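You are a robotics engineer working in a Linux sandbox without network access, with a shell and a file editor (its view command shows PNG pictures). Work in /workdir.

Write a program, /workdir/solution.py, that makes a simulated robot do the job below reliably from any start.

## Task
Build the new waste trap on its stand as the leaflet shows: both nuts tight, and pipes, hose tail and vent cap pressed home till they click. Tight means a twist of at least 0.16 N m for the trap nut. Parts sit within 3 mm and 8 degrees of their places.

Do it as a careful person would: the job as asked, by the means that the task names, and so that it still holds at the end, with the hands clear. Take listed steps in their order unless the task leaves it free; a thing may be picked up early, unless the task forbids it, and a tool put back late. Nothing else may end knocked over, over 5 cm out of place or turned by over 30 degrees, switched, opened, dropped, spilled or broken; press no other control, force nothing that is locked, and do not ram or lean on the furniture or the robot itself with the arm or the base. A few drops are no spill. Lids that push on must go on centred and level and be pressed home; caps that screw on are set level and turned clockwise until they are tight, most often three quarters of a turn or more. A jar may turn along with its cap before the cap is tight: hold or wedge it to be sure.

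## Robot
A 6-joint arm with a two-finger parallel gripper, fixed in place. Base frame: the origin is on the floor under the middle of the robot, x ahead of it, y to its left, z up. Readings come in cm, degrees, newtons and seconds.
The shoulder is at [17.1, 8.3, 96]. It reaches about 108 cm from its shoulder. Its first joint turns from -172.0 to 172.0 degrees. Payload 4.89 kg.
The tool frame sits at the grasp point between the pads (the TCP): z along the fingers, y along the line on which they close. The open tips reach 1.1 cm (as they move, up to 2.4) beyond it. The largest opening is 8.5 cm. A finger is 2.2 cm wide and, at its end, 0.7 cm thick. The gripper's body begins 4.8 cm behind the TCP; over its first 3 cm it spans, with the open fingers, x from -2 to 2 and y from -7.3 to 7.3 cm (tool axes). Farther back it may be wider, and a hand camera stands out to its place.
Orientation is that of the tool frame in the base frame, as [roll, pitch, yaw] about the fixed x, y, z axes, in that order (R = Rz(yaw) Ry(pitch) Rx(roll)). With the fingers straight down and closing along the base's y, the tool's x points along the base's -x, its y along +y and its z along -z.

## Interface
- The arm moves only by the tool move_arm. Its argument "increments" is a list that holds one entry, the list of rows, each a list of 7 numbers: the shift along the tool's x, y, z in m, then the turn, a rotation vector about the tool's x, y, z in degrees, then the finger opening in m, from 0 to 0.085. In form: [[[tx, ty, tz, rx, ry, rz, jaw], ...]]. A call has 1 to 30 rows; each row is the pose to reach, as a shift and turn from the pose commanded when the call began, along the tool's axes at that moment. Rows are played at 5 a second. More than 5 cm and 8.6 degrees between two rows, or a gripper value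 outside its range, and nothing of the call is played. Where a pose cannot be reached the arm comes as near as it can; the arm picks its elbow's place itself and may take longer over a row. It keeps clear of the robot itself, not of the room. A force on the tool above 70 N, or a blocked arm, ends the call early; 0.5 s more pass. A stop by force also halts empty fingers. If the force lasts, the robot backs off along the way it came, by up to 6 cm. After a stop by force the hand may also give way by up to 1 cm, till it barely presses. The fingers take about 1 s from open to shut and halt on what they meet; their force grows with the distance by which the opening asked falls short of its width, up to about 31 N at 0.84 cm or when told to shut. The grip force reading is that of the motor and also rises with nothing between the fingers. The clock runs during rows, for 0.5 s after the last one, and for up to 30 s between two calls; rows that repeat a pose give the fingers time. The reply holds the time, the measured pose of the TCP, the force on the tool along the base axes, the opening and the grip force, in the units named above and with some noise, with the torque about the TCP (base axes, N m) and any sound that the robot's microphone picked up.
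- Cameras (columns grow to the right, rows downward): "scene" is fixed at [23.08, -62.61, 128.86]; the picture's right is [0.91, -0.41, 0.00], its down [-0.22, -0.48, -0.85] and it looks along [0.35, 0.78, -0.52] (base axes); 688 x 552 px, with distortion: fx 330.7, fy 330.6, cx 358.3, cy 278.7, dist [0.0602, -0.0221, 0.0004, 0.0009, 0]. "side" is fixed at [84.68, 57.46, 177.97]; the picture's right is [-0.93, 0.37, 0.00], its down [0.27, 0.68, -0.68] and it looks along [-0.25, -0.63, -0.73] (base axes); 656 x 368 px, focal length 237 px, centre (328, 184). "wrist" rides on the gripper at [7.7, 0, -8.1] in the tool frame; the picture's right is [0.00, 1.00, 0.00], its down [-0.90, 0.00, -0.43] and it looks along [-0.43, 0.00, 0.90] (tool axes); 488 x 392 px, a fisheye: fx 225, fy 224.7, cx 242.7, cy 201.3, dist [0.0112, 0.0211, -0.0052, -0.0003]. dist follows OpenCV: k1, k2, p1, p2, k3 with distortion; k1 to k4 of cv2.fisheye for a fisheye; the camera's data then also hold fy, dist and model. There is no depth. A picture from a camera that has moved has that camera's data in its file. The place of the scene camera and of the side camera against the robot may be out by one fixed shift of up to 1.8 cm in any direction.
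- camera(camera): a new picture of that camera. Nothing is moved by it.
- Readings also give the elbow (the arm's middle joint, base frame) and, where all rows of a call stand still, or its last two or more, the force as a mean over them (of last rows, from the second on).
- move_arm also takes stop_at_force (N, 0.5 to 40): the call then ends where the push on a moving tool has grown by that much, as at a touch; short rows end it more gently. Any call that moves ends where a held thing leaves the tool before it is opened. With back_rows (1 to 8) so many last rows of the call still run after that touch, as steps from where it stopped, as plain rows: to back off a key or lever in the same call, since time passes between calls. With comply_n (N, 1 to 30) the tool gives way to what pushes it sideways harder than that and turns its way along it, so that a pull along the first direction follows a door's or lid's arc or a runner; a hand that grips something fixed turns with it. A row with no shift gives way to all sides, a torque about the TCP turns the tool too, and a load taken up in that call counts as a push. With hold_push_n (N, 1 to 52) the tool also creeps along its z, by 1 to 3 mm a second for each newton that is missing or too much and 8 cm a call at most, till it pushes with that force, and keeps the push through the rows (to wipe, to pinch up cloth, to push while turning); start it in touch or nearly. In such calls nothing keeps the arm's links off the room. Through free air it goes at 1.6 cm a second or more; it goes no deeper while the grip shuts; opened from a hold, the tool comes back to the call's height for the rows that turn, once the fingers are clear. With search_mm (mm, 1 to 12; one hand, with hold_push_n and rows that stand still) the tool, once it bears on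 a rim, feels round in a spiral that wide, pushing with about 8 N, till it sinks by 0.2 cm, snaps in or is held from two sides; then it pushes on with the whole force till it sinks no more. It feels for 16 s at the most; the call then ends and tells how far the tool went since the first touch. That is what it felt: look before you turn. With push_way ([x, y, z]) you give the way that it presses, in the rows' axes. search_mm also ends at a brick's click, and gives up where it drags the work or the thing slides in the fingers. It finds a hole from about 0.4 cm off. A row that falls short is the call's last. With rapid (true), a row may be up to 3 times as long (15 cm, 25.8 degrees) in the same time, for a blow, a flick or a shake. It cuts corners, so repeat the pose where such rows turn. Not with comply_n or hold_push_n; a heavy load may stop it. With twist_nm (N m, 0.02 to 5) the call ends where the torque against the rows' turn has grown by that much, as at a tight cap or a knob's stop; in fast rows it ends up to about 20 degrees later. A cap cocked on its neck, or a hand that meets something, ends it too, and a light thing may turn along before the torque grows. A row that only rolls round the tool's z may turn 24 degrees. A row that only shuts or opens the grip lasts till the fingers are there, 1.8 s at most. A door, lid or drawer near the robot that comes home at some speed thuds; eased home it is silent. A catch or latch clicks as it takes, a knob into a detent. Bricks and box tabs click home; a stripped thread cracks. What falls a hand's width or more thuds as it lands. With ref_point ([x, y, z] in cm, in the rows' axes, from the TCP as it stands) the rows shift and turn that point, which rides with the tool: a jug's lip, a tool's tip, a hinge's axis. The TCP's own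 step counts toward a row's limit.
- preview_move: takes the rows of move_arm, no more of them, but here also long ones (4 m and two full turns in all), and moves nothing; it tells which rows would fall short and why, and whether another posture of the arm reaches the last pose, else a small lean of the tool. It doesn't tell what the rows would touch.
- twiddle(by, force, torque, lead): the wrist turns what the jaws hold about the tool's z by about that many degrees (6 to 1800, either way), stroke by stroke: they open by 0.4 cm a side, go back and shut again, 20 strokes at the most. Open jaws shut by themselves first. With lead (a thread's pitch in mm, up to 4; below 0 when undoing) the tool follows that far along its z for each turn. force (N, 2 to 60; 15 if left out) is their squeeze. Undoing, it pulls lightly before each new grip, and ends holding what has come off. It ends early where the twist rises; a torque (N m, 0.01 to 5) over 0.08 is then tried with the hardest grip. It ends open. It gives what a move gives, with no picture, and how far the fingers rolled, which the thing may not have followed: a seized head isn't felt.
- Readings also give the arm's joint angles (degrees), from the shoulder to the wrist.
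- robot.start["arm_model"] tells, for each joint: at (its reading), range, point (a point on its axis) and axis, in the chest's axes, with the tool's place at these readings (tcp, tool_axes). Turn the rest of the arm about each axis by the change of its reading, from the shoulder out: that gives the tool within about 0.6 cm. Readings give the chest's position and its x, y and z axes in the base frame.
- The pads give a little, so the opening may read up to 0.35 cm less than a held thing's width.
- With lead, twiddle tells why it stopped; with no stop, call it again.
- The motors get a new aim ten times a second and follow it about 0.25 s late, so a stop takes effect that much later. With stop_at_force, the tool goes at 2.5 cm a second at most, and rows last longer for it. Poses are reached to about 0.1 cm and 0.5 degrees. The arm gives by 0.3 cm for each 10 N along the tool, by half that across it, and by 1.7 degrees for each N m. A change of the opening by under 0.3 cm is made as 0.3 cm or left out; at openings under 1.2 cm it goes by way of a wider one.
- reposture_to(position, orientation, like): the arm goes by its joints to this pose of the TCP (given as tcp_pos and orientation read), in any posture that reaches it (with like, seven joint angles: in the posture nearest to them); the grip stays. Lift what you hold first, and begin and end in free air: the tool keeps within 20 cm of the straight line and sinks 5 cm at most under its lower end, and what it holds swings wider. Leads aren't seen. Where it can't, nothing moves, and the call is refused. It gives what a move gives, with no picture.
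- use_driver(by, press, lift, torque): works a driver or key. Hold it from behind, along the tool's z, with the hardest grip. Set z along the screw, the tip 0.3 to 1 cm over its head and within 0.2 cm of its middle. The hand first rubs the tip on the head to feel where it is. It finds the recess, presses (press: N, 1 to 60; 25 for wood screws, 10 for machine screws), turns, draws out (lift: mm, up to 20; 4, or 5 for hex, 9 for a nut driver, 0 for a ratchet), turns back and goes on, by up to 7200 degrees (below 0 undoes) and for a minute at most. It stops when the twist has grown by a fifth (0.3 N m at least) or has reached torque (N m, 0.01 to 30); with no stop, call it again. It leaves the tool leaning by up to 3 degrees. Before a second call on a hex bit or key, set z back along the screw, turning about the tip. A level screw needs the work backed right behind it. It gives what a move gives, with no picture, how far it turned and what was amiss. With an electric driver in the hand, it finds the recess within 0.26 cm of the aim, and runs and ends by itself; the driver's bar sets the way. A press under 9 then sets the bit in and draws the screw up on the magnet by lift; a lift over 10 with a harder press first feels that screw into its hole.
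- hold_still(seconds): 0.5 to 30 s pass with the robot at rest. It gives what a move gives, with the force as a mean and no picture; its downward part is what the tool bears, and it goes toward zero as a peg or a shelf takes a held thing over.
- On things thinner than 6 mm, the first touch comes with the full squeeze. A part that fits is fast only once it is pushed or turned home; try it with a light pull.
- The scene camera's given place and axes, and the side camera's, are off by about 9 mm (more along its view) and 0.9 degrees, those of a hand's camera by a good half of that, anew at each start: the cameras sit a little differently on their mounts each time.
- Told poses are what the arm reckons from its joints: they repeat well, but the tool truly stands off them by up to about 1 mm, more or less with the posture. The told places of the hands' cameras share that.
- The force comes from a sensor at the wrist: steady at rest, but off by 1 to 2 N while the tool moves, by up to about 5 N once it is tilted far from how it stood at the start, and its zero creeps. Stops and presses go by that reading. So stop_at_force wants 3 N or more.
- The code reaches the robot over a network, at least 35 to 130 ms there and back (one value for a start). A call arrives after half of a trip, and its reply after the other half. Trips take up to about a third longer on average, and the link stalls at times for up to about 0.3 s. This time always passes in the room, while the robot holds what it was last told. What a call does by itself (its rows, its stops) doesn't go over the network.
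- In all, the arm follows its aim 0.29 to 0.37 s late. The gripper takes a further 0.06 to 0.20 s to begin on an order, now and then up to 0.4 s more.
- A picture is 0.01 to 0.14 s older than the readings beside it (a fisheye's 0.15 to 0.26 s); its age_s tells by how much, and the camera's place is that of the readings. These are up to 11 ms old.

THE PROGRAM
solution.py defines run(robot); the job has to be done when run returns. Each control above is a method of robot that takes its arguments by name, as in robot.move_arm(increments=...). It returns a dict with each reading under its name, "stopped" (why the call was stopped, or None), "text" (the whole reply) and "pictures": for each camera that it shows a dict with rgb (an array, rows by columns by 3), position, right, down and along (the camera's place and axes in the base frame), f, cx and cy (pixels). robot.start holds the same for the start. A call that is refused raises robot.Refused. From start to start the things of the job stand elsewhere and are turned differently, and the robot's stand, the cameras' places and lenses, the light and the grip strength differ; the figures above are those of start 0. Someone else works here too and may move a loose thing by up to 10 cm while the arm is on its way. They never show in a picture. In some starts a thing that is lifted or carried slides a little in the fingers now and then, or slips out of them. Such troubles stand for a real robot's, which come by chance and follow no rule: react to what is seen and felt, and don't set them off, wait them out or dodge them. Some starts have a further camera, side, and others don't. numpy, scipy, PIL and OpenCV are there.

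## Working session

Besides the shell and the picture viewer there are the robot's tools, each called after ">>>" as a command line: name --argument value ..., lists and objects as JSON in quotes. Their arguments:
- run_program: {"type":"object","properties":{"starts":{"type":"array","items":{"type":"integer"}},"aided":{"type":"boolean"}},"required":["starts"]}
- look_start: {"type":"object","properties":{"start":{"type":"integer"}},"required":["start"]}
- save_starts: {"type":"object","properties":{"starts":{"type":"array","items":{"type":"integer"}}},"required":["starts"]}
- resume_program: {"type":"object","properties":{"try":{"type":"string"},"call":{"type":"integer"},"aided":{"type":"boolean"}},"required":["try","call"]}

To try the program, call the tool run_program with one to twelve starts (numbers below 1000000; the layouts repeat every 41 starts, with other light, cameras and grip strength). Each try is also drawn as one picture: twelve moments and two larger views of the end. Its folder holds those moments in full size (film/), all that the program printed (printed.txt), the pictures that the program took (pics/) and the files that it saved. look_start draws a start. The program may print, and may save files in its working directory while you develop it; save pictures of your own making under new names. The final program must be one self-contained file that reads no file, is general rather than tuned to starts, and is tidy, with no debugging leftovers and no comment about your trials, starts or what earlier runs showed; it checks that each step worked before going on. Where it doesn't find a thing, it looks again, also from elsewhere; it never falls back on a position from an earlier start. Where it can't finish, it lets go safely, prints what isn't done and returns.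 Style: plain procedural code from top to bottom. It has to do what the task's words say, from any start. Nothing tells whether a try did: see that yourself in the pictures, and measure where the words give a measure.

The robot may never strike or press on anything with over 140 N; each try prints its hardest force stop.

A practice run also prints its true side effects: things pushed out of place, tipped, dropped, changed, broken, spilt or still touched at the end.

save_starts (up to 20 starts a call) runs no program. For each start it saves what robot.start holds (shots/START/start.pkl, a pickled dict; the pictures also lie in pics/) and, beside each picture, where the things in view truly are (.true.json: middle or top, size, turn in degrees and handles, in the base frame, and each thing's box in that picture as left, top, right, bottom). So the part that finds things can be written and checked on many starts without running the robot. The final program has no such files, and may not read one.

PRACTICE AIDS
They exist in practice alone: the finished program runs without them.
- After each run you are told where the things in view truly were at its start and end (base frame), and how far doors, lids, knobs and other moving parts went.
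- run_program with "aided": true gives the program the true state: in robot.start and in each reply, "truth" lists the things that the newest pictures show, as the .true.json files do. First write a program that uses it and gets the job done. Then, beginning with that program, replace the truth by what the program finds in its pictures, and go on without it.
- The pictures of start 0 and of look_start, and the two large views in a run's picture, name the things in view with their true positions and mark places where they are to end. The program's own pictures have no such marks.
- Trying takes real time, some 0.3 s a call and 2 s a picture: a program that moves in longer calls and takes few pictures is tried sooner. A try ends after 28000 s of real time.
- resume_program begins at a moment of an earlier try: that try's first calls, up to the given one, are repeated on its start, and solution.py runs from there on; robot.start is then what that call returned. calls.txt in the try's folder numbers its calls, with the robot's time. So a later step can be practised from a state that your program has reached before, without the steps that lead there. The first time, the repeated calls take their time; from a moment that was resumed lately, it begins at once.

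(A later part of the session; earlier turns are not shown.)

```bash
cd /workdir; cat src/a_head.py src/b_shapes.py src/c_arm.py
```

```text
"""Builds the waste trap on its stand, step by step as the leaflet shows.

Lengths are in cm and angles in degrees. A pose is a pair (position, rotation matrix) in the base frame.
"""
import functools
import itertools
from types import SimpleNamespace

import cv2
import numpy as np
from scipy.spatial.transform import Rotation

job = SimpleNamespace()  # everything that is known during one run


class Trouble(Exception):
    """A step did not work out."""


# ---------------------------------------------------------------- geometry

X, Y, Z = np.eye(3)
DOWN = np.diag([-1.0, 1.0, -1.0])


def unit(v):
    v = np.asarray(v, float)
    return v / (np.linalg.norm(v, axis=-1, keepdims=True) + 1e-12)


def turn(rotvec):
    return Rotation.from_rotvec(rotvec, degrees=True).as_matrix()


def rotvec_of(rot):
    return Rotation.from_matrix(rot).as_rotvec(degrees=True)


def angle_between(a, b):
    return np.degrees(np.arccos(np.clip(unit(a) @ unit(b), -1, 1)))


def swing(a, b):
    """Rotation vector of the shortest turn that takes direction a to direction b."""
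    return unit(np.cross(a, b)) * angle_between(a, b)


def heading(v):
    return np.degrees(np.arctan2(v[1], v[0]))


def level(azimuth):
    return np.array([np.cos(np.radians(azimuth)), np.sin(np.radians(azimuth)), 0.0])


def wrap(angle):
    return (angle + 180) % 360 - 180


def compose(a, b):
    return a[0] + a[1] @ b[0], a[1] @ b[1]


def invert(a):
    return -a[1].T @ a[0], a[1].T


def shifted(pose, offset):
    return pose[0] + offset, pose[1]


def placed(points, pose):
    return points @ pose[1].T + pose[0]


# ---------------------------------------------------------------- shapes
# Things are made of tubes: rows of origin, axis, inner radius, outer radius and length.
# A part's frame has its origin at the bottom, z up as it is fitted and x along its branch, if it has one.

def tube(start, end, inner, outer, origin=(0, 0, 0), axis=Z):
    return [*(origin + unit(axis) * start), *unit(axis), inner, outer, end - start]


def tubes_at(tubes, pose):
    return np.hstack([placed(tubes[:, :3], pose), tubes[:, 3:6] @ pose[1].T, tubes[:, 6:]])


def spokes(axis, count):
    first = unit(np.cross(axis, [0.31, 0.53, 0.79]))
    angles = np.arange(count)[:, None] * 2 * np.pi / count
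    return np.cos(angles) * first + np.sin(angles) * np.cross(axis, first)


def skin(tubes, spacing, inset=0.0):
    """Points all over the tubes."""
    points = []
    for row in tubes:
        inner, outer, length = row[6:]
        trim = min(inset, length / 2)
        heights = np.linspace(trim, length - trim, int(length / spacing) + 2)
        radii = np.linspace(outer - inset, min(inner + inset, outer - inset), int((outer - inner) / spacing) + 2)
        for radius, height in [(radii[0], h) for h in heights] + [(r, h) for r in radii[1:] for h in heights[[0, -1]]]:
            points.append(row[:3] + row[3:6] * height + radius * spokes(row[3:6], int(6.3 * radius / spacing) + 1))
    return np.vstack(points)


def tube_distance(points, tubes):
    """Distance from each point to the nearest of the tubes; below zero inside."""
    inner, outer, length = tubes[:, 6:].T
    inner = np.where(inner > 0, inner, -outer)
    along = points @ tubes[:, 3:6].T - (tubes[:, :3] * tubes[:, 3:6]).sum(1)
    square = (points ** 2).sum(-1)[..., None] - 2 * points @ tubes[:, :3].T + (tubes[:, :3] ** 2).sum(1)
    a = np.abs(np.sqrt(np.maximum(square - along ** 2, 0)) - (outer + inner) / 2) - (outer - inner) / 2
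    b = np.abs(along - length / 2) - length / 2
    return np.where((a > 0) & (b > 0), np.hypot(a, b), np.maximum(a, b)).min(-1)


def box_distance(points, box):
    pose, half = box
    beyond = np.abs((points - pose[0]) @ pose[1]) - half
    return np.linalg.norm(np.maximum(beyond, 0), axis=-1) + np.minimum(beyond.max(-1), 0)


def ray_lengths(eye, rays, tubes, shrink=0.0):
    """How far each ray from the eye runs before it meets one of the tubes."""
    offset, axes = eye - tubes[:, :3], tubes[:, 3:6]
    height = (offset * axes).sum(1)
    beside = offset - height[:, None] * axes
    climb = rays @ axes.T + 1e-9
    a, b, c = np.maximum(1 - climb ** 2, 1e-12), rays @ beside.T, (beside ** 2).sum(1)

    def span(radius):
        root = np.sqrt(np.maximum(b * b - a * (c - radius ** 2), 0))
        return (-b - root) / a, (root - b) / a

    low, high = (shrink - height) / climb, (tubes[:, 8] - shrink - height) / climb
    (near, far), (bore_near, bore_far) = span(tubes[:, 7] - shrink), span((tubes[:, 6] + shrink) * (tubes[:, 6] > 0))
    enter, leave = np.maximum(near, np.minimum(low, high)), np.minimum(far, np.maximum(low, high))
    enter = np.where((bore_near <= enter) & (enter < bore_far), bore_far, enter)
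    return np.where((enter < leave) & (enter > 0), enter, np.inf).min(1, initial=np.inf)


def block(xs, ys, zs, rot=np.eye(3)):
    spans = np.array([xs, ys, zs], float)
    return (rot @ spans.mean(1), rot), np.ptp(spans, axis=1) / 2


def kind(colour, tubes, bulk=(), boxes=(), tilts=(0,), rolls=(), grips=(), even=False, shiny=False, endwise=False):
    """The tubes and the top of the first box have edges that can be seen; the bulk only takes up room.
    tilts and, for a part with a branch, rolls are the ways it can rest. An even part is the same either way up.
    grips are stretches of its axis: from, to, width between the pads, pads' middle off the axis."""
    solid = np.reshape([*tubes, *bulk], (-1, 9))
    points = skin(solid, 0.5) if len(solid) else np.zeros((1, 3))
    return SimpleNamespace(colour=colour, tubes=np.reshape(tubes, (-1, 9)), solid=solid, boxes=boxes, points=points,
                           middle=(points.min(0) + points.max(0)) / 2, size=np.linalg.norm(np.ptp(points, axis=0)),
                           tilts=tilts, rolls=rolls, grips=grips, even=even, shiny=shiny, endwise=endwise)


SOCKET_Y, RISER_X = 4.6, 6.2
BEND = [(0, SOCKET_Y * np.cos(a), -3.6 - SOCKET_Y * np.sin(a)) for a in np.linspace(0, np.pi, 7)]
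STAND_HEIGHT, BOARD_THICKNESS, BENCH_HEIGHT = 10.97, 1.1, 75.0
KINDS = {
    "board": kind("teal", [tube(0, 3.4, 0, 1.6, (7, -19, 0)), tube(0, 3.4, 0, 1.6, (7, 17, 0)),
                           tube(0, 1.3, 1.8, 2.6, (6, 33.8, 0)), tube(0, 0.8, 0.7, 1.3, (-10, -23.5, 0)),
                           tube(0, 1, 0, 2.1, (-9.5, 4.6, 0)), tube(0, 1, 0, 2.1, (-9.5, -4.6, 0)),
                           tube(0, 1, 0, 2.4, (-9.5, 23.5, 0))],
                  boxes=[block((-14.33, 14.33), (-41.52, 41.52), (-1, 0)), block((-14.8, 14.8), (-42, 42), (-2, 0)),
                         block((-17.3, 45), (-60, 60), (-9, -BOARD_THICKNESS))]),
    "leaflet": kind("plain", [], boxes=[block((0.3, 31), (-21, 21), (-8, 1), turn(Y * -60))]),
    "stand": kind("plain", [tube(*span, 2.51, (0, y, 0)) for y in (SOCKET_Y, -SOCKET_Y)
                           for span in ((-3.6, -0.42, 1.95), (-0.42, 0, 2.26))],
                  [tube(-0.4, 2.8, 0, 2.1, a, np.subtract(b, a)) for a, b in zip(BEND, BEND[1:])],
                  [block((-6, 6), (-10.5, 10.5), (-STAND_HEIGHT, -10.17)), block((-2.8, 2.8), (-3, 3), (-10.2, -7))]),
    "seal": kind("red", [tube(0.05, 0.82, 1.93, 2.2)], tilts=(0, 20), grips=[(0, 0.9, 0.62, 1.89)], even=True),
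    "nut": kind("plain", [tube(0, 1.8, 2.5, 2.86), tube(1.8, 2.03, 1.93, 2.86)], tilts=(0, 20, 90, 160, 180),
                grips=[(0, 2.1, 5.72, 0)], endwise=True),
    "inlet pipe": kind("plain", [tube(0, 7.8, 1.7, 1.9), tube(7.8, 8.6, 1.7, 2.6),
                                tube(1.8, 6.2, 0, 0.91, (0, 0, 4.77), (1, 0, 0.126)),
                                tube(5.4, 7.95, 0.7, 1.1, (RISER_X, 0, 0))],
                       tilts=(0, 45, 65, 85, 97), rolls=(78, -78), grips=[(7.8, 8.6, 5.2, 0), (0, 7.8, 3.8, 0)]),
    "outlet tee": kind("plain", [tube(0, 4.55, 1.6, 1.9), tube(4.55, 8.8, 1.07, 2.1), tube(8.8, 10.6, 1.07, 1.4),
                                tube(1.5, 5.2, 1.6, 1.85, (0, 0, 6.8), X)],
                       tilts=(0, 70, 90, 105), rolls=(88, -88),
                       grips=[(8.8, 10.6, 2.8, 0), (4.55, 8.8, 4.2, 0), (0, 4.55, 3.8, 0)]),
    "check valve": kind("blue", [tube(0.07, 2.6, 0, 0.6)], tilts=(0, 65, 90), grips=[(0, 2.7, 1.2, 0)], even=True, endwise=True),
    "vent float": kind("yellow", [tube(0.1, 2.28, 0, 1.0)], tilts=(0, 30, 90), grips=[(0.1, 2.3, 2.0, 0)], even=True, endwise=True),
    "hose tail": kind("plain", [tube(0, 2.9, 1.18, 1.44), tube(3.2, 5.0, 0.6, 0.88)], [tube(2.9, 3.2, 0.6, 1.1)],
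                      tilts=(0, 65, 90, 115), grips=[(0, 2.85, 2.86, 0), (3.3, 5.0, 1.78, 0)], endwise=True),
    "vent cap": kind("plain", [tube(0, 2.86, 1.45, 1.75), tube(2.86, 3.08, 0, 1.52)], tilts=(0, 25, 65, 90, 115),
                     grips=[(0, 2.85, 3.5, 0)], endwise=True),
    "gasket": kind("plain", [tube(0.04, 0.74, 1.68, 2.6)], tilts=(0, 20), grips=[(0, 0.8, 1.33, 1.935)], even=True),
    "bowl": kind("plain", [tube(0, 2.24, 1.4, 1.6), tube(2.24, 4.46, 2.67, 2.89), tube(4.46, 4.6, 2.67, 4.0)],
                 [tube(2.26, 2.4, 1.42, 2.8)], tilts=(0, 40, 59, 75, 165, 180),
                 grips=[(4.45, 4.6, 8.0, 0), (2.3, 4.4, 5.78, 0), (0, 2.1, 3.2, 0)], shiny=True),
    "strainer": kind("plain", [tube(0, 1.54, 2.29, 2.55), tube(1.54, 2.45, 0, 0.37), tube(2.45, 3.6, 0, 0.79)],
                     [tube(0.02, 0.2, 0, 2.3)], tilts=(0, 20, 90, 128),
                     grips=[(2.6, 3.6, 1.58, 0), (0, 1.5, 5.1, 0)], shiny=True),
}


def new_thing(name, pose):
    return SimpleNamespace(name=name, kind=KINDS[name], pose=pose, step=None)


def without(things, *some):
    return [thing for thing in things if not any(thing is one for one in some)]


def solid_of(things):
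    return np.vstack([np.zeros((0, 9))] + [tubes_at(thing.kind.solid, thing.pose) for thing in things])


def middle_of(thing):
    return placed(thing.kind.middle, thing.pose)


def distance_to(points, things):
    """Distance from each point to the nearest of the things."""
    nearest = np.full(points.shape[:-1], np.inf)
    for thing in things:
        local = placed(points, invert(thing.pose))
        if len(thing.kind.solid):
            nearest = np.minimum(nearest, tube_distance(local, thing.kind.solid))
        for box in thing.kind.boxes:
            nearest = np.minimum(nearest, box_distance(local, box))
    return nearest


# ---------------------------------------------------------------- the hand

CAMERA = np.array([7.7, 0, -8.1])


def fingertip(opening):
    """How far the fingertips reach beyond the TCP; they swing on links."""
    return np.sqrt(5.75 ** 2 - (opening / 2 - 0.57) ** 2) - 3.3


def pad_points(opening, spacing=0.75):
    """Points on the two finger pads, in the tool frame."""
    across, back = np.linspace(-1.1, 1.1, int(2.2 / spacing) + 2), np.linspace(0, 3.75, int(3.75 / spacing) + 1)
    return np.array([(x, side * (opening / 2 + y), fingertip(opening) - z)
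                     for x in across for z in back for y in (0, 0.72 + 0.42 * z) for side in (1, -1)])


@functools.lru_cache
def hand_balls(opening):
    """The hand and its camera as balls (x, y, z, radius) in the tool frame."""
    half, tip = opening / 2, fingertip(opening)
    crank = np.arctan2(3.7, 4.4) - np.arcsin((half - 0.57) / 5.75) - 0.12
    knuckle, elbow = (half + 2.55, tip - 5.1), (3.06 + 3.17 * np.cos(crank), -8.35 + 3.17 * np.sin(crank))
    links = [((half + 0.8, tip - 4.1), knuckle, 0.7, 0.7), (knuckle, elbow, 0.7, 0.7), (elbow, (3.06, -8.35), 0.7, 0.7),
             ((1.32, -7.75), (half + 0.75, tip - 4.45), 1.35, 0.65), ((2.2, -8.4), (2.2, -9), 0.9, 2.3)]
    balls = [(*point, 0) for point in pad_points(opening)]
    for a, b, width, radius in links:
        count = int(np.hypot(*np.subtract(a, b)) / 0.9) + 2
        balls += [(x, side * y, z, radius) for y, z in np.linspace(a, b, count)
                  for x in np.linspace(-width, width, 3 if width > 1 else 2) for side in (1, -1)]
    balls += [(x, y, -6, 1.1) for x in (-1, 1) for y in (-2, -1, 0, 1, 2)]
    balls += [(0, 0, -z, 4.1) for z in (11.5, 13.5, 15.5, 17.5)] + [(0, 0, -z, 4.6) for z in (20, 22, 24.5, 27)]
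    balls += [(-4.7, 0, -z, 1.6) for z in (8.2, 9.6, 11)] + [(5, 0, -12.2, 1.2), (6.5, 0, -11.6, 1.2)]
    return np.array(balls + [(8.6, 0, -9.7, 2.3)])


# ---------------------------------------------------------------- the arm

def measure_arm(start):
    model = start["arm_model"]
    point = np.array(model["point"]) + start["chest position"]
    axis = np.array(model["axis"])
    tcp = np.array(model["tcp"]) + start["chest position"]
    job.arm = SimpleNamespace(
        base=point[0], side=(point[6] - point[0]) @ axis[1],
        upper=np.linalg.norm(np.cross(point[3] - point[1], axis[1])),
        fore=np.linalg.norm(np.cross(point[4] - point[3], axis[1])),
        knuckle=(point[4] - point[6]) @ axis[5], hand=(tcp - point[5]) @ axis[6])


def posture(pose):
    """Base angle, wrist roll and the joints' places for a tool pose; None where the arm cannot go."""
    arm, along = job.arm, pose[1][:, 2]
    wrist = pose[0] - along * arm.hand
    out = wrist - arm.base
    if np.hypot(*out[:2]) < 28:
        return None
    base_angle = heading(out) - np.degrees(np.arcsin(arm.side / np.hypot(*out[:2])))
    ahead, across = level(base_angle), level(base_angle + 90)
    if abs(across @ along) > 0.9:
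        return None
    link = unit(np.cross(across, along))
    knuckle = wrist + link * arm.knuckle
    reach = np.array([(knuckle - arm.base) @ ahead, knuckle[2] - arm.base[2]])
    span = np.linalg.norm(reach)
    roll = np.degrees(np.arctan2(np.cross(link, pose[1][:, 0]) @ along, link @ pose[1][:, 0]))
    if not 24 < span < arm.upper + arm.fore - 0.8:
        return None
    rise = np.arctan2(reach[1], reach[0]) + np.arccos(
        (arm.upper ** 2 + span ** 2 - arm.fore ** 2) / (2 * arm.upper * span))
    elbow = arm.base + arm.upper * (ahead * np.cos(rise) + Z * np.sin(rise))
    return SimpleNamespace(base_angle=base_angle, roll=roll, wrist=wrist, knuckle=knuckle, elbow=elbow,
                           link=link, across=across, spare=arm.upper + arm.fore - span)


def reachable(pose):
    joints = posture(pose)
    return joints is not None and abs(joints.roll) < 168


def lean_and_spin(pose):
    """Splits an orientation into a lean off the vertical and a spin that keeps the wrist roll in range."""
    lean = swing(-Z, pose[1][:, 2])
    spin = heading((turn(-lean) @ pose[1] @ DOWN)[:, 0])
    joints = posture(pose)
    if joints is not None:
        spin += 360 * np.round((joints.base_angle - joints.roll - spin) / 360)
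    return lean, spin


def leg(a, b, step=4.5):
    """Poses along a straight line from a to b, one for each row."""
    (lean_a, spin_a), (lean_b, spin_b) = lean_and_spin(a), lean_and_spin(b)
    sweep = np.linalg.norm(lean_b - lean_a) + abs(spin_b - spin_a)
    count = int(np.ceil(max(np.linalg.norm(b[0] - a[0]) / step, sweep / 8, 1)))
    return [(a[0] + t * (b[0] - a[0]),
             turn(lean_a + t * (lean_b - lean_a)) @ turn(Z * (spin_a + t * (spin_b - spin_a))) @ DOWN)
            for t in np.arange(1, count + 1) / count]


def listen(reply):
    """Keeps count of the joints that are heard to click home or to come undone."""
    sounds = " ".join(line for line in reply["text"].splitlines() if line.startswith("heard"))
    job.clicks += sounds.count("snap") - sounds.count("pop")
    job.popped |= "pop" in sounds
    return reply


def note(reply):
    job.pose = (np.array(reply["tcp_pos"], float),
                Rotation.from_euler("xyz", reply["orientation"], degrees=True).as_matrix())
    job.width = reply["grip_width"]
    job.force = np.array(reply["wrist_force"], float)
    if job.held:
        job.held.pose = compose(job.pose, job.hold)
    dreply(reply) #D
    return listen(reply)


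def came_free(reply):
    return "left the tool" in str(reply["stopped"])


def check_hold(reply):
    """Notices when the held part has slipped out; it is then to be looked for below the hand."""
    if came_free(reply):
        note(job.robot.hold_still(seconds=1))
    if job.width < min(job.grip_width - 0.3, 0.4):
        part, job.held = job.held, None
        part.pose = shifted(part.pose, Z * (job.board.pose[0][2] + 1.5 - middle_of(part)[2]))
        raise Trouble(f"the {part.name} slipped out of the fingers")


def play(rows, **options):
    """Plays rows of (shift in cm, turn in degrees) along the tool's axes with the present jaw order."""
    rows = [[*(float(v) / 100 for v in row[:3]), *(float(v) for v in row[3:]), job.jaw / 100] for row in rows]
    reply = note(job.robot.move_arm(increments=[rows], **options))
    if job.held:
        check_hold(reply)
    return reply


def follow(poses, rest=1, **options):
    """Moves through the poses and returns the last reply; a stop ends the move."""
    poses = list(poses) + [poses[-1]] * rest
    for first in range(0, len(poses), 30):
        back = invert(job.pose)
        steps = [compose(back, pose) for pose in poses[first:first + 30]]
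        reply = play([[*shift, *rotvec_of(rot)] for shift, rot in steps], **options)
        if reply["stopped"]:
            break
    return reply


def move(pose, step=4.5, **options):
    return follow(leg(job.pose, pose, step), **options)


def set_jaw(opening, rows=2):
    job.jaw = float(np.clip(opening, 0, 8.5))
    return play([[0] * 6] * rows)
```

```bash
cd /workdir; cat src/d_sight.py src/e_find.py
```

```text
# ---------------------------------------------------------------- pictures

def view_of(picture, tool, opening):
    """A wrist picture with the poses it was taken at."""
    axes = Rotation.from_matrix(np.array([picture["right"], picture["down"], picture["along"]]).T).as_matrix()
    told = (np.array(picture["position"], float), axes)
    return SimpleNamespace(rgb=picture["rgb"].astype(np.float32), told=told, tool=tool, opening=round(opening, 1),
                           focal=np.array([picture["f"], picture["fy"]]), dist=picture["dist"],
                           centre=np.array([picture["cx"], picture["cy"]]), hand=None, signs=None)


def take_view():
    reply = listen(job.robot.camera(camera="wrist"))
    dview(reply) #D
    return view_of(reply["pictures"]["wrist"], job.pose, job.width)


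def camera_of(view):
    return compose(view.told, job.camera_error)


def project(view, points):
    eye, axes = camera_of(view)
    local = (points - eye) @ axes
    off_axis = np.hypot(local[..., 0], local[..., 1]) + 1e-12
    angle = np.arctan2(off_axis, local[..., 2])
    bent = angle * np.polyval([*view.dist[::-1], 1], np.minimum(angle, 1.5) ** 2)
    return view.centre + view.focal * local[..., :2] * (bent / off_axis)[..., None]


def sample(image, pixels, outside=0.0, how=cv2.INTER_LINEAR):
    flat = pixels.reshape(-1, pixels.shape[-2], 2).astype(np.float32)
    values = cv2.remap(image, flat, None, how, borderValue=outside)
    return values.reshape(pixels.shape[:-1] + image.shape[2:])


def hand_range(view):
    """For each pixel, the distance beyond which the hand or the lens's rim hides things."""
    if view.hand is None:
        balls = np.vstack([hand_balls(view.opening), np.pad(pad_points(view.opening, 0.2), ((0, 0), (0, 1)))])
        balls = balls[(balls[:, 2] > -9.2) & (balls[:, 0] < 3)]
        centres = placed(balls[:, :3], view.tool)
        ranges = np.linalg.norm(centres - camera_of(view)[0], axis=1)
        radii = (balls[:, 3] + 0.17) / ranges * view.focal[0]
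        view.hand = np.zeros(view.rgb.shape[:2], np.float32)
        cv2.circle(view.hand, view.centre.astype(int), int(view.focal[0] * 1.03), 1e3, -1)
        for k, pixel in zip(np.argsort(-ranges), project(view, centres)[np.argsort(-ranges)]):
            cv2.circle(view.hand, pixel.round().astype(int), int(radii[k] + 0.5), ranges[k] - balls[k, 3], -1)
        view.hand[:3], view.hand[-3:], view.hand[:, :3], view.hand[:, -3:] = 0, 0, 0, 0
    return view.hand


def in_sight(view, points, blockers):
    """Which of the points the picture shows."""
    eye = camera_of(view)[0]
    ranges = np.linalg.norm(points - eye, axis=1)
    seen = sample(hand_range(view), project(view, points), how=cv2.INTER_NEAREST) > ranges
    seen[seen] = ray_lengths(eye, unit(points[seen] - eye), blockers, 0.015) > ranges[seen] - 0.05
    return seen


# ---------------------------------------------------------------- fitting shapes to the edges in pictures

def tube_edges(tubes, eye):
    """Points and directions along the tubes' rims and along their sides as seen from the eye."""
    points, directions = [], []
    for row in tubes:
        origin, axis, (inner, outer, length) = row[:3], row[3:6], row[6:]
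        for radius in (outer, inner)[:1 + (inner > 0)]:
            ring = spokes(axis, int(radius * 16) + 4)
            points += [origin + ring * radius, origin + ring * radius + axis * length]
            directions += [np.cross(axis, ring)] * 2
        toward = eye - origin - axis * ((eye - origin) @ axis)
        cos = min(outer / np.linalg.norm(toward), 1)
        heights = np.arange(0.2, length - 0.1, 0.35)[:, None]
        for side in (1, -1):
            flank = unit(toward) * cos + np.cross(axis, unit(toward)) * side * np.sqrt(1 - cos ** 2)
            points.append(origin + flank * outer + axis * heights)
            directions.append(axis + 0 * heights)
    return np.vstack(points), np.vstack(directions)


def top_corners(thing, index=0):
    """The corners of the top of one of a thing's boxes."""
    pose, half = thing.kind.boxes[index]
    return placed(half * np.array([[1, 1, 1], [-1, 1, 1], [-1, -1, 1], [1, -1, 1]]), compose(thing.pose, pose))


def box_edges(thing):
    corners = top_corners(thing)
    lines = [np.linspace(a, b, int(np.linalg.norm(b - a) / 0.7))[2:-2] for a, b in zip(corners, np.roll(corners, 1, 0))]
    return np.vstack(lines), np.vstack([unit(np.gradient(line, axis=0)) for line in lines])


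def expected_edges(thing, view, blockers):
    """The edges that a thing should show: points, the way across each, and which lie on its outline."""
    eye = camera_of(view)[0]
    own = solid_of([thing])
    points, directions = (box_edges(thing) if thing.name == "board" else
                          tube_edges(tubes_at(thing.kind.tubes, thing.pose), eye))
    seen = in_sight(view, points, np.vstack([own, blockers]))
    points, across = points[seen], unit(np.cross(directions, points - eye))[seen]
    misses = [np.isinf(ray_lengths(eye, unit(points + side * across - eye), own)) for side in (0.1, -0.1)]
    return points, across, misses[0] | misses[1]


def find_edges(view, points, across, reach):
    """Looks across each expected edge: the offset of the real one in pixels, its contrast, and pixels per cm."""
    pixels = project(view, points)
    step = (project(view, points + across * 0.01) - pixels) * 100
    offsets = np.arange(-reach - 1, reach + 1.01, 0.5)
    colours = sample(view.rgb, pixels[:, None] + offsets[:, None] * unit(step)[:, None], how=cv2.INTER_CUBIC)
    slope, offsets = np.linalg.norm(colours[:, 2:] - colours[:, :-2], axis=2), offsets[2:-2]
    peaks = (slope[:, 1:-1] >= slope[:, 2:]) & (slope[:, 1:-1] >= slope[:, :-2])
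    merit = peaks * np.minimum(slope[:, 1:-1], 60) * np.exp(-0.5 * (offsets / (0.6 * reach)) ** 2)
    best, rows = merit.argmax(1), np.arange(len(points))
    before, top, after = slope[rows, best], slope[rows, best + 1], slope[rows, best + 2]
    found = offsets[best] + 0.25 * (before - after) / np.minimum(before - 2 * top + after, -1e-6) * peaks[rows, best]
    return found, top * peaks[rows, best], np.linalg.norm(step, axis=1)


def nudged(pose, change, pivot):
    """The pose shifted by change[:3] and turned about the pivot by change[3:], in radians."""
    rot = turn(np.degrees(change[3:]))
    return pivot + rot @ (pose[0] - pivot) + change[:3], rot @ pose[1]


def edge_equations(thing, pivot, view, blockers, reach):
    """One row for each edge point: how it follows the thing, how it follows the camera, its offset and weight."""
    points, across, outline = expected_edges(thing, view, blockers)
    if reach > 3:
        points, across, outline = points[outline], across[outline], outline[outline]
    if not len(points):
        return np.zeros((0, 14))
    found, contrast, scale = find_edges(view, points, across, reach)
    eye, axes = camera_of(view)
    rates = np.hstack([across, np.cross(points - pivot, across), -across @ axes, -np.cross(points - eye, across) @ axes])
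    return np.column_stack([rates * scale[:, None], found, np.clip((contrast - 5) / 25, 0, 1) * np.where(outline, 1, 0.4)])


def fit(bodies, views, reaches, others=(), with_camera=False):
    """Moves each body onto the edges in the pictures. A body is a list of things that move as one, with the
    leeway of its pose (three times cm, three times degrees). The camera's place on the hand may be fitted too."""
    everything = [thing for things, _ in bodies for thing in things] + list(others)
    firmness = 1 / (np.concatenate([leeway for _, leeway in bodies] + [[1, 1, 1, 1, 1, 1]])
                    * np.tile([1, 1, 1, np.pi / 180, np.pi / 180, np.pi / 180], len(bodies) + 1)) ** 2
    total = np.zeros(len(firmness))
    for reach in reaches:
        blocks, pivots = [], [np.mean([middle_of(thing) for thing in things], 0) for things, _ in bodies]
        for index, (things, _) in enumerate(bodies):
            for thing in things:
                blockers = solid_of(t for t in everything if t is not thing)
                rows = np.vstack([edge_equations(thing, pivots[index], view, blockers, reach) for view in views])
                block = np.zeros((len(rows), len(total) + 2))
                block[:, 6 * index:6 * index + 6], block[:, -8:] = rows[:, :6], rows[:, 6:]
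                blocks.append(block)
        rows = np.vstack(blocks)
        rates, found, weights, change = rows[:, :-2], rows[:, -2], rows[:, -1], np.zeros(len(total))
        rates[:, -6:] *= with_camera
        for softness in (1, 0.5, 0.3, 0.25, 0.25):
            weighted = rates.T * (weights / (1 + ((found - rates @ change) / (softness * reach)) ** 2))
            change = np.linalg.solve(weighted @ rates + np.diag(firmness), weighted @ found - firmness * total)
        total += change
        for index, (things, _) in enumerate(bodies):
            for thing in things:
                thing.pose = nudged(thing.pose, change[6 * index:6 * index + 6], pivots[index])
        job.camera_error = compose(job.camera_error, (change[-6:-3], turn(np.degrees(change[-3:]))))


def agreement(thing, views, others=()):
    """How well the pictures bear a thing out: the share of its outline that is found, the number of outline
    points in sight, and the number of all its edge points found less those missed."""
    hits, outlines = [np.zeros(0)], [np.zeros(0, bool)]
    for view in views:
        points, across, outline = expected_edges(thing, view, solid_of(others))
        if len(points):
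            found, contrast, scale = find_edges(view, points, across, 2.5)
            hits.append(np.clip((contrast - 5) / 8, 0, 1) * np.clip(2 - np.abs(found) / (0.45 + 0.02 * scale), 0, 1))
            outlines.append(outline)
    hits, outline = np.concatenate(hits), np.concatenate(outlines)
    return hits[outline].sum() / max(outline.sum(), 1), outline.sum(), (hits - np.where(outline, 0.5, 0.35)).sum()


# ---------------------------------------------------------------- finding things by their colour and outline

FAINTEST = {"red": 0.03, "blue": 0.04, "yellow": 0.08, "plain": 0.15}


def chroma(view):
    """Redness and blueness against green, and the brightness, all as logarithms."""
    logs = np.log(cv2.GaussianBlur(view.rgb, (0, 0), 0.6) + 8)
    return logs[..., 0] - logs[..., 1], logs[..., 2] - logs[..., 1], logs[..., 1]


def flat_grid(centre, half_x, half_y, cell):
    xs, ys = (np.arange(-round(half / cell), round(half / cell) + 1) * cell for half in (half_x, half_y))
    return centre + xs[:, None, None] * X + ys[None, :, None] * Y


def picture_area(view, corners):
    """The pixels inside a flat figure with these corners."""
    rim = np.linspace(corners, np.roll(corners, -1, 0), 24, axis=1).reshape(-1, 3)
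    return cv2.fillPoly(np.zeros(view.rgb.shape[:2], np.uint8), [project(view, rim).round().astype(np.int32)], 1)


def colour_signs(view):
    """For each colour of part a picture that is 1 where it shows, -1 where it does not and 0 where one can't tell."""
    if view.signs is None:
        red, blue, light = chroma(view)
        clear = hand_range(view) > 100
        board, table = (picture_area(view, top_corners(job.board, index)) for index in (0, 2))
        on_board, near_board = (how(board, np.ones((5, 5))) > 0 for how in (cv2.erode, cv2.dilate))
        areas = (on_board & clear, (-0.39, -0.03, 4.9)), ((table > 0) & ~near_board & clear, (0.22, -0.42, 5.0))
        teal, wood = (np.median(np.stack([red, blue, light], -1)[area], 0) if area.sum() > 4000 else usual
                      for area, usual in areas)
        off_teal, bluish = red - teal[0], blue - teal[1]
        bare = np.where(on_board, off_teal / 0.15, np.where(near_board, (0.5 * off_teal + 0.86 * bluish) / 0.1,
                                                           (blue - min(wood[1], -0.3)) / 0.18))
        vivid = {"red": np.minimum(off_teal - 0.6, off_teal + bluish - 0.52) * 8, "blue": (bluish - 0.14) * 10,
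                 "yellow": np.where(on_board, -0.18 - bluish, -0.36 - blue - 1.6 * np.maximum(red, 0)) * 8}
        signs = {**vivid, "plain": np.minimum((bare - 1) * 2, -np.max(list(vivid.values()), 0))}
        trust = clear * table * np.where(~on_board & (light > 5.54), 0.3, 1)
        view.signs = {colour: (np.clip(sign, -1, 1) * trust).astype(np.float32) for colour, sign in signs.items()}
    return view.signs


def covered(view, things, whole_plate=True):
    """The pixels that the things fill. Bright patches on the stand's plate may be left out."""
    mask = np.zeros(view.rgb.shape[:2], np.uint8)
    for thing in things:
        if thing.name == "leaflet":
            mask |= picture_area(view, top_corners(thing))
        if thing.name == "stand":
            plate, light = picture_area(view, top_corners(thing)), view.rgb.max(2)
            mask |= plate if whole_plate or not plate.any() else plate & (light < 1.4 * np.median(light[plate > 0]))
        for row in tubes_at(thing.kind.solid, thing.pose) if thing.name != "board" else ():
            ring = row[:3] + spokes(row[3:6], 20) * row[7]
            outline = project(view, np.vstack([ring, ring + row[3:6] * row[8]])).round().astype(np.int32)
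            cv2.fillConvexPoly(mask, cv2.convexHull(outline), 1)
    return cv2.dilate(mask, np.ones((3, 3))) > 0


def fused(views, signs, points):
    """What the pictures together say of each point, from -1 to 1."""
    said = np.array([sample(sign, project(view, points)) for view, sign in zip(views, signs)])
    return said.sum(0) / np.maximum(np.abs(said).sum(0), 1)


def match_rectangle(views, signs, grid, xs, ys, yaws, open_back=False):
    """The pose on the grid of the rectangle that best fills what the signs show, and how well, up to 1."""
    evidence, cell = fused(views, signs, grid).astype(np.float32), grid[1, 0, 0] - grid[0, 0, 0]
    radius, best = np.hypot(max(np.abs(xs)), max(np.abs(ys))) + 2, (-1, None)
    for yaw in yaws:
        local = flat_grid(np.zeros(3), radius, radius, cell) @ turn(Z * yaw)
        beyond = box_distance(local, block(xs, ys, (-99, 99)))
        inside, rim = (beyond <= 0) & (beyond > -2), (beyond > 0) & (beyond < 2) & ~(open_back & (local[..., 0] > xs[1]))
        stencil = (inside / inside.sum() - rim / rim.sum()).astype(np.float32) / 2
        scores = cv2.filter2D(evidence, -1, stencil, borderType=cv2.BORDER_CONSTANT)
        if scores.max() > best[0]:
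            best = scores.max(), (grid.reshape(-1, 3)[scores.argmax()], turn(Z * yaw))
    return best


def find_board(views):
    signs = [((hand_range(view) > 100) * np.where((red < -0.13) & (blue - red > 0.1), 1, -1)).astype(np.float32)
             for view in views for red, blue, _ in [chroma(view)]]
    half = KINDS["board"].boxes[0][1]
    score, pose = match_rectangle(views, signs, flat_grid(np.array([70, 0, BENCH_HEIGHT]), 45, 80, 1),
                                  (-half[0], half[0]), (-half[1], half[1]), range(-45, 46, 3))
    return new_thing("board", pose) if score > 0.3 else None


def find_stand(views):
    pose, half = KINDS["stand"].boxes[0]
    grid = flat_grid(job.board.pose[0] + Z * 2 * half[2], 24, 44, 0.4)
    score, (spot, rot) = match_rectangle(views, [colour_signs(view)["plain"] for view in views], grid, (-half[0], half[0]),
                                         (-half[1], half[1]), heading(job.board.pose[1][:, 0]) + np.arange(-60, 61, 3))
    return new_thing("stand", (spot - Z * (pose[0][2] + half[2]), rot)) if score > 0.4 else None


def find_leaflet(views):
    """The leaflet is found by its foot, which stands on the table behind the board."""
    grid = flat_grid(placed(np.array([26, 0, -BOARD_THICKNESS]), job.board.pose), 14, 50, 0.4)
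    signs = [colour_signs(view)["plain"] * ~covered(view, [job.stand]) for view in views]
    score, pose = match_rectangle(views, signs, grid, (0, 2), (-21, 21),
                                  heading(job.board.pose[1][:, 0]) + np.arange(-30, 31, 1.5), open_back=True)
    return new_thing("leaflet", pose) if score > 0.3 else None


def floor_under(points):
    """Heights of the table, the board, its fixtures or the stand's plate under the points."""
    heights = job.board.pose[0][2] + np.array([3.4, 1.3, 1, 0.8, 0, -BOARD_THICKNESS])
    probes = points[:, None] * [1, 1, 0] + Z * (heights[:, None] - 0.1)
    inside = distance_to(probes, [job.board, job.stand]) < 0
    return np.where(inside, heights, heights[-1]).max(1)


@functools.lru_cache
def rest_shapes(name, every_way):
    """The turns in which a part can rest; for each, the height of its middle and its points; and a cell size."""
    shape, turns = KINDS[name], []
    for tilt in np.arange(0, 181, 22.5) if every_way else shape.tilts:
        lying = tilt not in (0, 180)
        rolls = (range(0, 360, 30) if every_way else shape.rolls) if shape.rolls and lying else [0]
        yaws = range(0, 360, 20 if every_way else 12) if shape.rolls or lying else [0]
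        turns += [turn(Z * yaw) @ turn(Y * tilt) @ turn(Z * roll) for yaw in yaws for roll in rolls]
    turns, cell = np.array(turns), 0.16 + shape.size / 42
    heights = -((shape.points - shape.middle) @ turns[:, 2].T).min(0)
    points = skin(shape.solid, cell * 0.75, cell * 0.3) - shape.middle
    return turns, heights, (points @ turns.transpose(0, 2, 1)).astype(np.float32), cell


def outline_scores(clouds, cell, spot, span, slack, views, signs):
    """For each cloud of points and each shift on a grid about the spot: the area of the right colour that its
    outline covers in the pictures, less that of the wrong colour. Also the sum of the two, and the grid."""
    size, scores, areas = round(span / cell), 0, 0
    grid = flat_grid(spot, (size + round(slack / cell)) * cell, (size + round(slack / cell)) * cell, cell)
    for view, sign in zip(views, signs):
        eye = (camera_of(view)[0] - spot).astype(np.float32)
        flat = eye[:2] + (clouds[..., :2] - eye[:2]) * (eye[2] / (eye[2] - clouds[..., 2:]))
        cells = np.clip(flat / cell + size + 0.5, 0, 2 * size).astype(np.int32)
        stencils = np.zeros((len(clouds), (2 * size + 1) ** 2), np.float32)
        np.put_along_axis(stencils, cells[..., 0] * (2 * size + 1) + cells[..., 1], unit(eye)[2] * cell ** 2, axis=1)
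        windows = np.lib.stride_tricks.sliding_window_view(sample(sign, project(view, grid)), [2 * size + 1] * 2)
        windows = windows.reshape(-1, stencils.shape[1]).T
        scores, areas = scores + stencils @ windows, areas + stencils @ np.abs(windows)
    return scores / len(views), areas / len(views), grid[size:-size, size:-size].reshape(-1, 3)


def best_views(views, signs, spot, count=5):
    """Which of the pictures show the spot best."""
    patch = flat_grid(spot, 2, 2, 0.5)
    merits = np.array([np.abs(sample(sign, project(view, patch))).mean() * unit(eye)[2] / np.linalg.norm(eye)
                       for view, sign in zip(views, signs) for eye in [camera_of(view)[0] - spot]])
    return [k for k in np.argsort(-merits)[:count] if merits[k] >= 0.25 * merits.max()]


def guesses_at(name, spot, views, signs, every_way):
    """The few unlike poses of a part near the spot that best match the colours, each with its score."""
    shape, ranked, kept = KINDS[name], [], []
    turns, heights, clouds, cell = rest_shapes(name, every_way)
    signs = [np.maximum(sign, -0.35) for sign in signs] if shape.shiny else signs
    for floor in set(floor_under(spot + 1.3 * np.array([X, Y, -X, -Y]))):
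        lifts = (floor + heights - spot[2])[:, None] * Z
        scores, areas, spots = outline_scores(clouds + lifts[:, None].astype(np.float32), cell, spot,
                                              0.55 * shape.size + 1, 0.25 * shape.size + 1, views, signs)
        best = scores.argmax(1)
        ranked += zip(scores.max(1), areas[np.arange(len(best)), best], spots[best] + lifts, turns)
    ranked.sort(key=lambda entry: -entry[0])
    for score, area, middle, rot in ranked:
        if score <= max(0.5 * ranked[0][0], 0.15 * area):
            continue
        part = new_thing(name, (middle - rot @ shape.middle, rot))
        part.score, part.fill = score, score / area
        rivals = [other.pose[1] for other in kept if stands_flat(other) == stands_flat(part)]
        if len(rivals) < 4 and all((rot * rival).sum(0)[[0, 2] if shape.rolls else [2]].min() < 0.85 for rival in rivals):
            kept.append(part)
    return kept


def stands_flat(part):
    return abs(part.pose[1][2, 2]) > 0.99995


def reaches_for(thing, views, span):
    """Ever shorter distances in pixels to look for a thing's edges, the first worth about span cm."""
    scale = np.mean([view.focal[0] / np.linalg.norm(view.told[0] - middle_of(thing)) for view in views])
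    return [reach for reach in (20, 14, 10, 6, 4) if reach <= span * scale] + [3, 2, 1.5]


def match(part, views, others, leeway=(0.3, 0.3, 0.3, 8, 8, 8), span=0.5):
    """Fits a part to the pictures and rates it."""
    fit([([part], leeway)], views, reaches_for(part, views, span), others)
    part.share, part.seen, merit = agreement(part, views, others)
    part.merit = merit / len(views)
    return part


def settle(part, views, others):
    """Fits and rates a part that has to be at rest. One that stands flat stays so."""
    match(part, views, others, (0.6, 0.6, 1e-4, 1e-3, 1e-3, 12) if stands_flat(part) else (0.6, 0.6, 0.6, 12, 12, 12), 0.9)
    points = placed(part.kind.points, part.pose)
    gaps = distance_to(points, others)
    footing = cv2.convexHull(points[gaps < gaps.min() + 0.2, :2].astype(np.float32))
    steady = cv2.pointPolygonTest(footing, tuple(middle_of(part)[:2]), True) > -0.3
    part.merit *= (1.3 if stands_flat(part) else 1) * (1 if steady else 0.7) * np.clip(2 - abs(gaps.min()) / 0.35, 0, 1)
    return part


def jostled(part, shift, tilt):
    """Copies of a part, as it is and shifted or tilted a little in each direction."""
    changes = [np.zeros(6)] + [[*(side * shift * axis), 0, 0, 0] for axis in (X, Y, Z) for side in (1, -1) if shift]
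    changes += [[0, 0, 0, *np.radians(tilt * level(azimuth))] for azimuth in range(0, 360, 60) if tilt]
    return [new_thing(part.name, nudged(part.pose, change, middle_of(part))) for change in changes]


def best_of(guesses, rate, views, others):
    return max((rate(part, views, others) for part in guesses), key=lambda part: part.merit)


def colour_strength(views, signs, grid):
    """How strongly the pictures agree that something of the colour stands at each point of the grid."""
    return np.max([cv2.GaussianBlur(np.maximum(fused(views, signs, grid + Z * z) - 0.2, 0), (0, 0), 3)
                   for z in (-1.3, 0, 1.3)], 0)


def find_parts(names, views, known, centre, half_x, half_y):
    """Those of the named parts that the pictures show in an area, apart from the known things."""
    found, wanted = [], list(names)
    grid = flat_grid(centre * [1, 1, 0] + Z * (job.board.pose[0][2] + 1.3), half_x, half_y, 0.3)
    for every_way, (colour, least) in itertools.product((False, True), FAINTEST.items()):
        untried = np.ones(grid.shape[:2], bool)
        hidden = [covered(view, known + found, not every_way) for view in views if wanted]
        while any(KINDS[name].colour == colour for name in wanted):
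            signs = [np.where(mask, 0, colour_signs(view)[colour]) for view, mask in zip(views, hidden)]
            strength = colour_strength(views, signs, grid) * untried
            if strength.max() < least:
                break
            spot = grid.reshape(-1, 3)[strength.argmax()]
            untried &= np.linalg.norm(grid - spot, axis=2) > 2.5
            near, near_signs = zip(*[(views[k], signs[k]) for k in best_views(views, signs, spot)])
            guesses = [guess for name in sorted(set(wanted)) if KINDS[name].colour == colour
                       for wide in {False, every_way} for guess in guesses_at(name, spot, near, near_signs, wide)]
            guesses = [part for part in guesses if part.score > 0.45 * max(guess.score for guess in guesses)]
            if not guesses:
                continue
            part = best_of(guesses, settle, near, known + found)
            filled = part.fill > 0.5
            if part.share < 0.8 and part.merit > 3:
                part = best_of(jostled(part, 0, 22), settle, near, known + found)
            if part.merit > 6 and (part.share > 0.52 if every_way else part.share > 0.72 and filled):
                found.append(part)
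                wanted.remove(part.name)
                hidden = [mask | covered(view, [part]) for view, mask in zip(views, hidden)]
    return found
```

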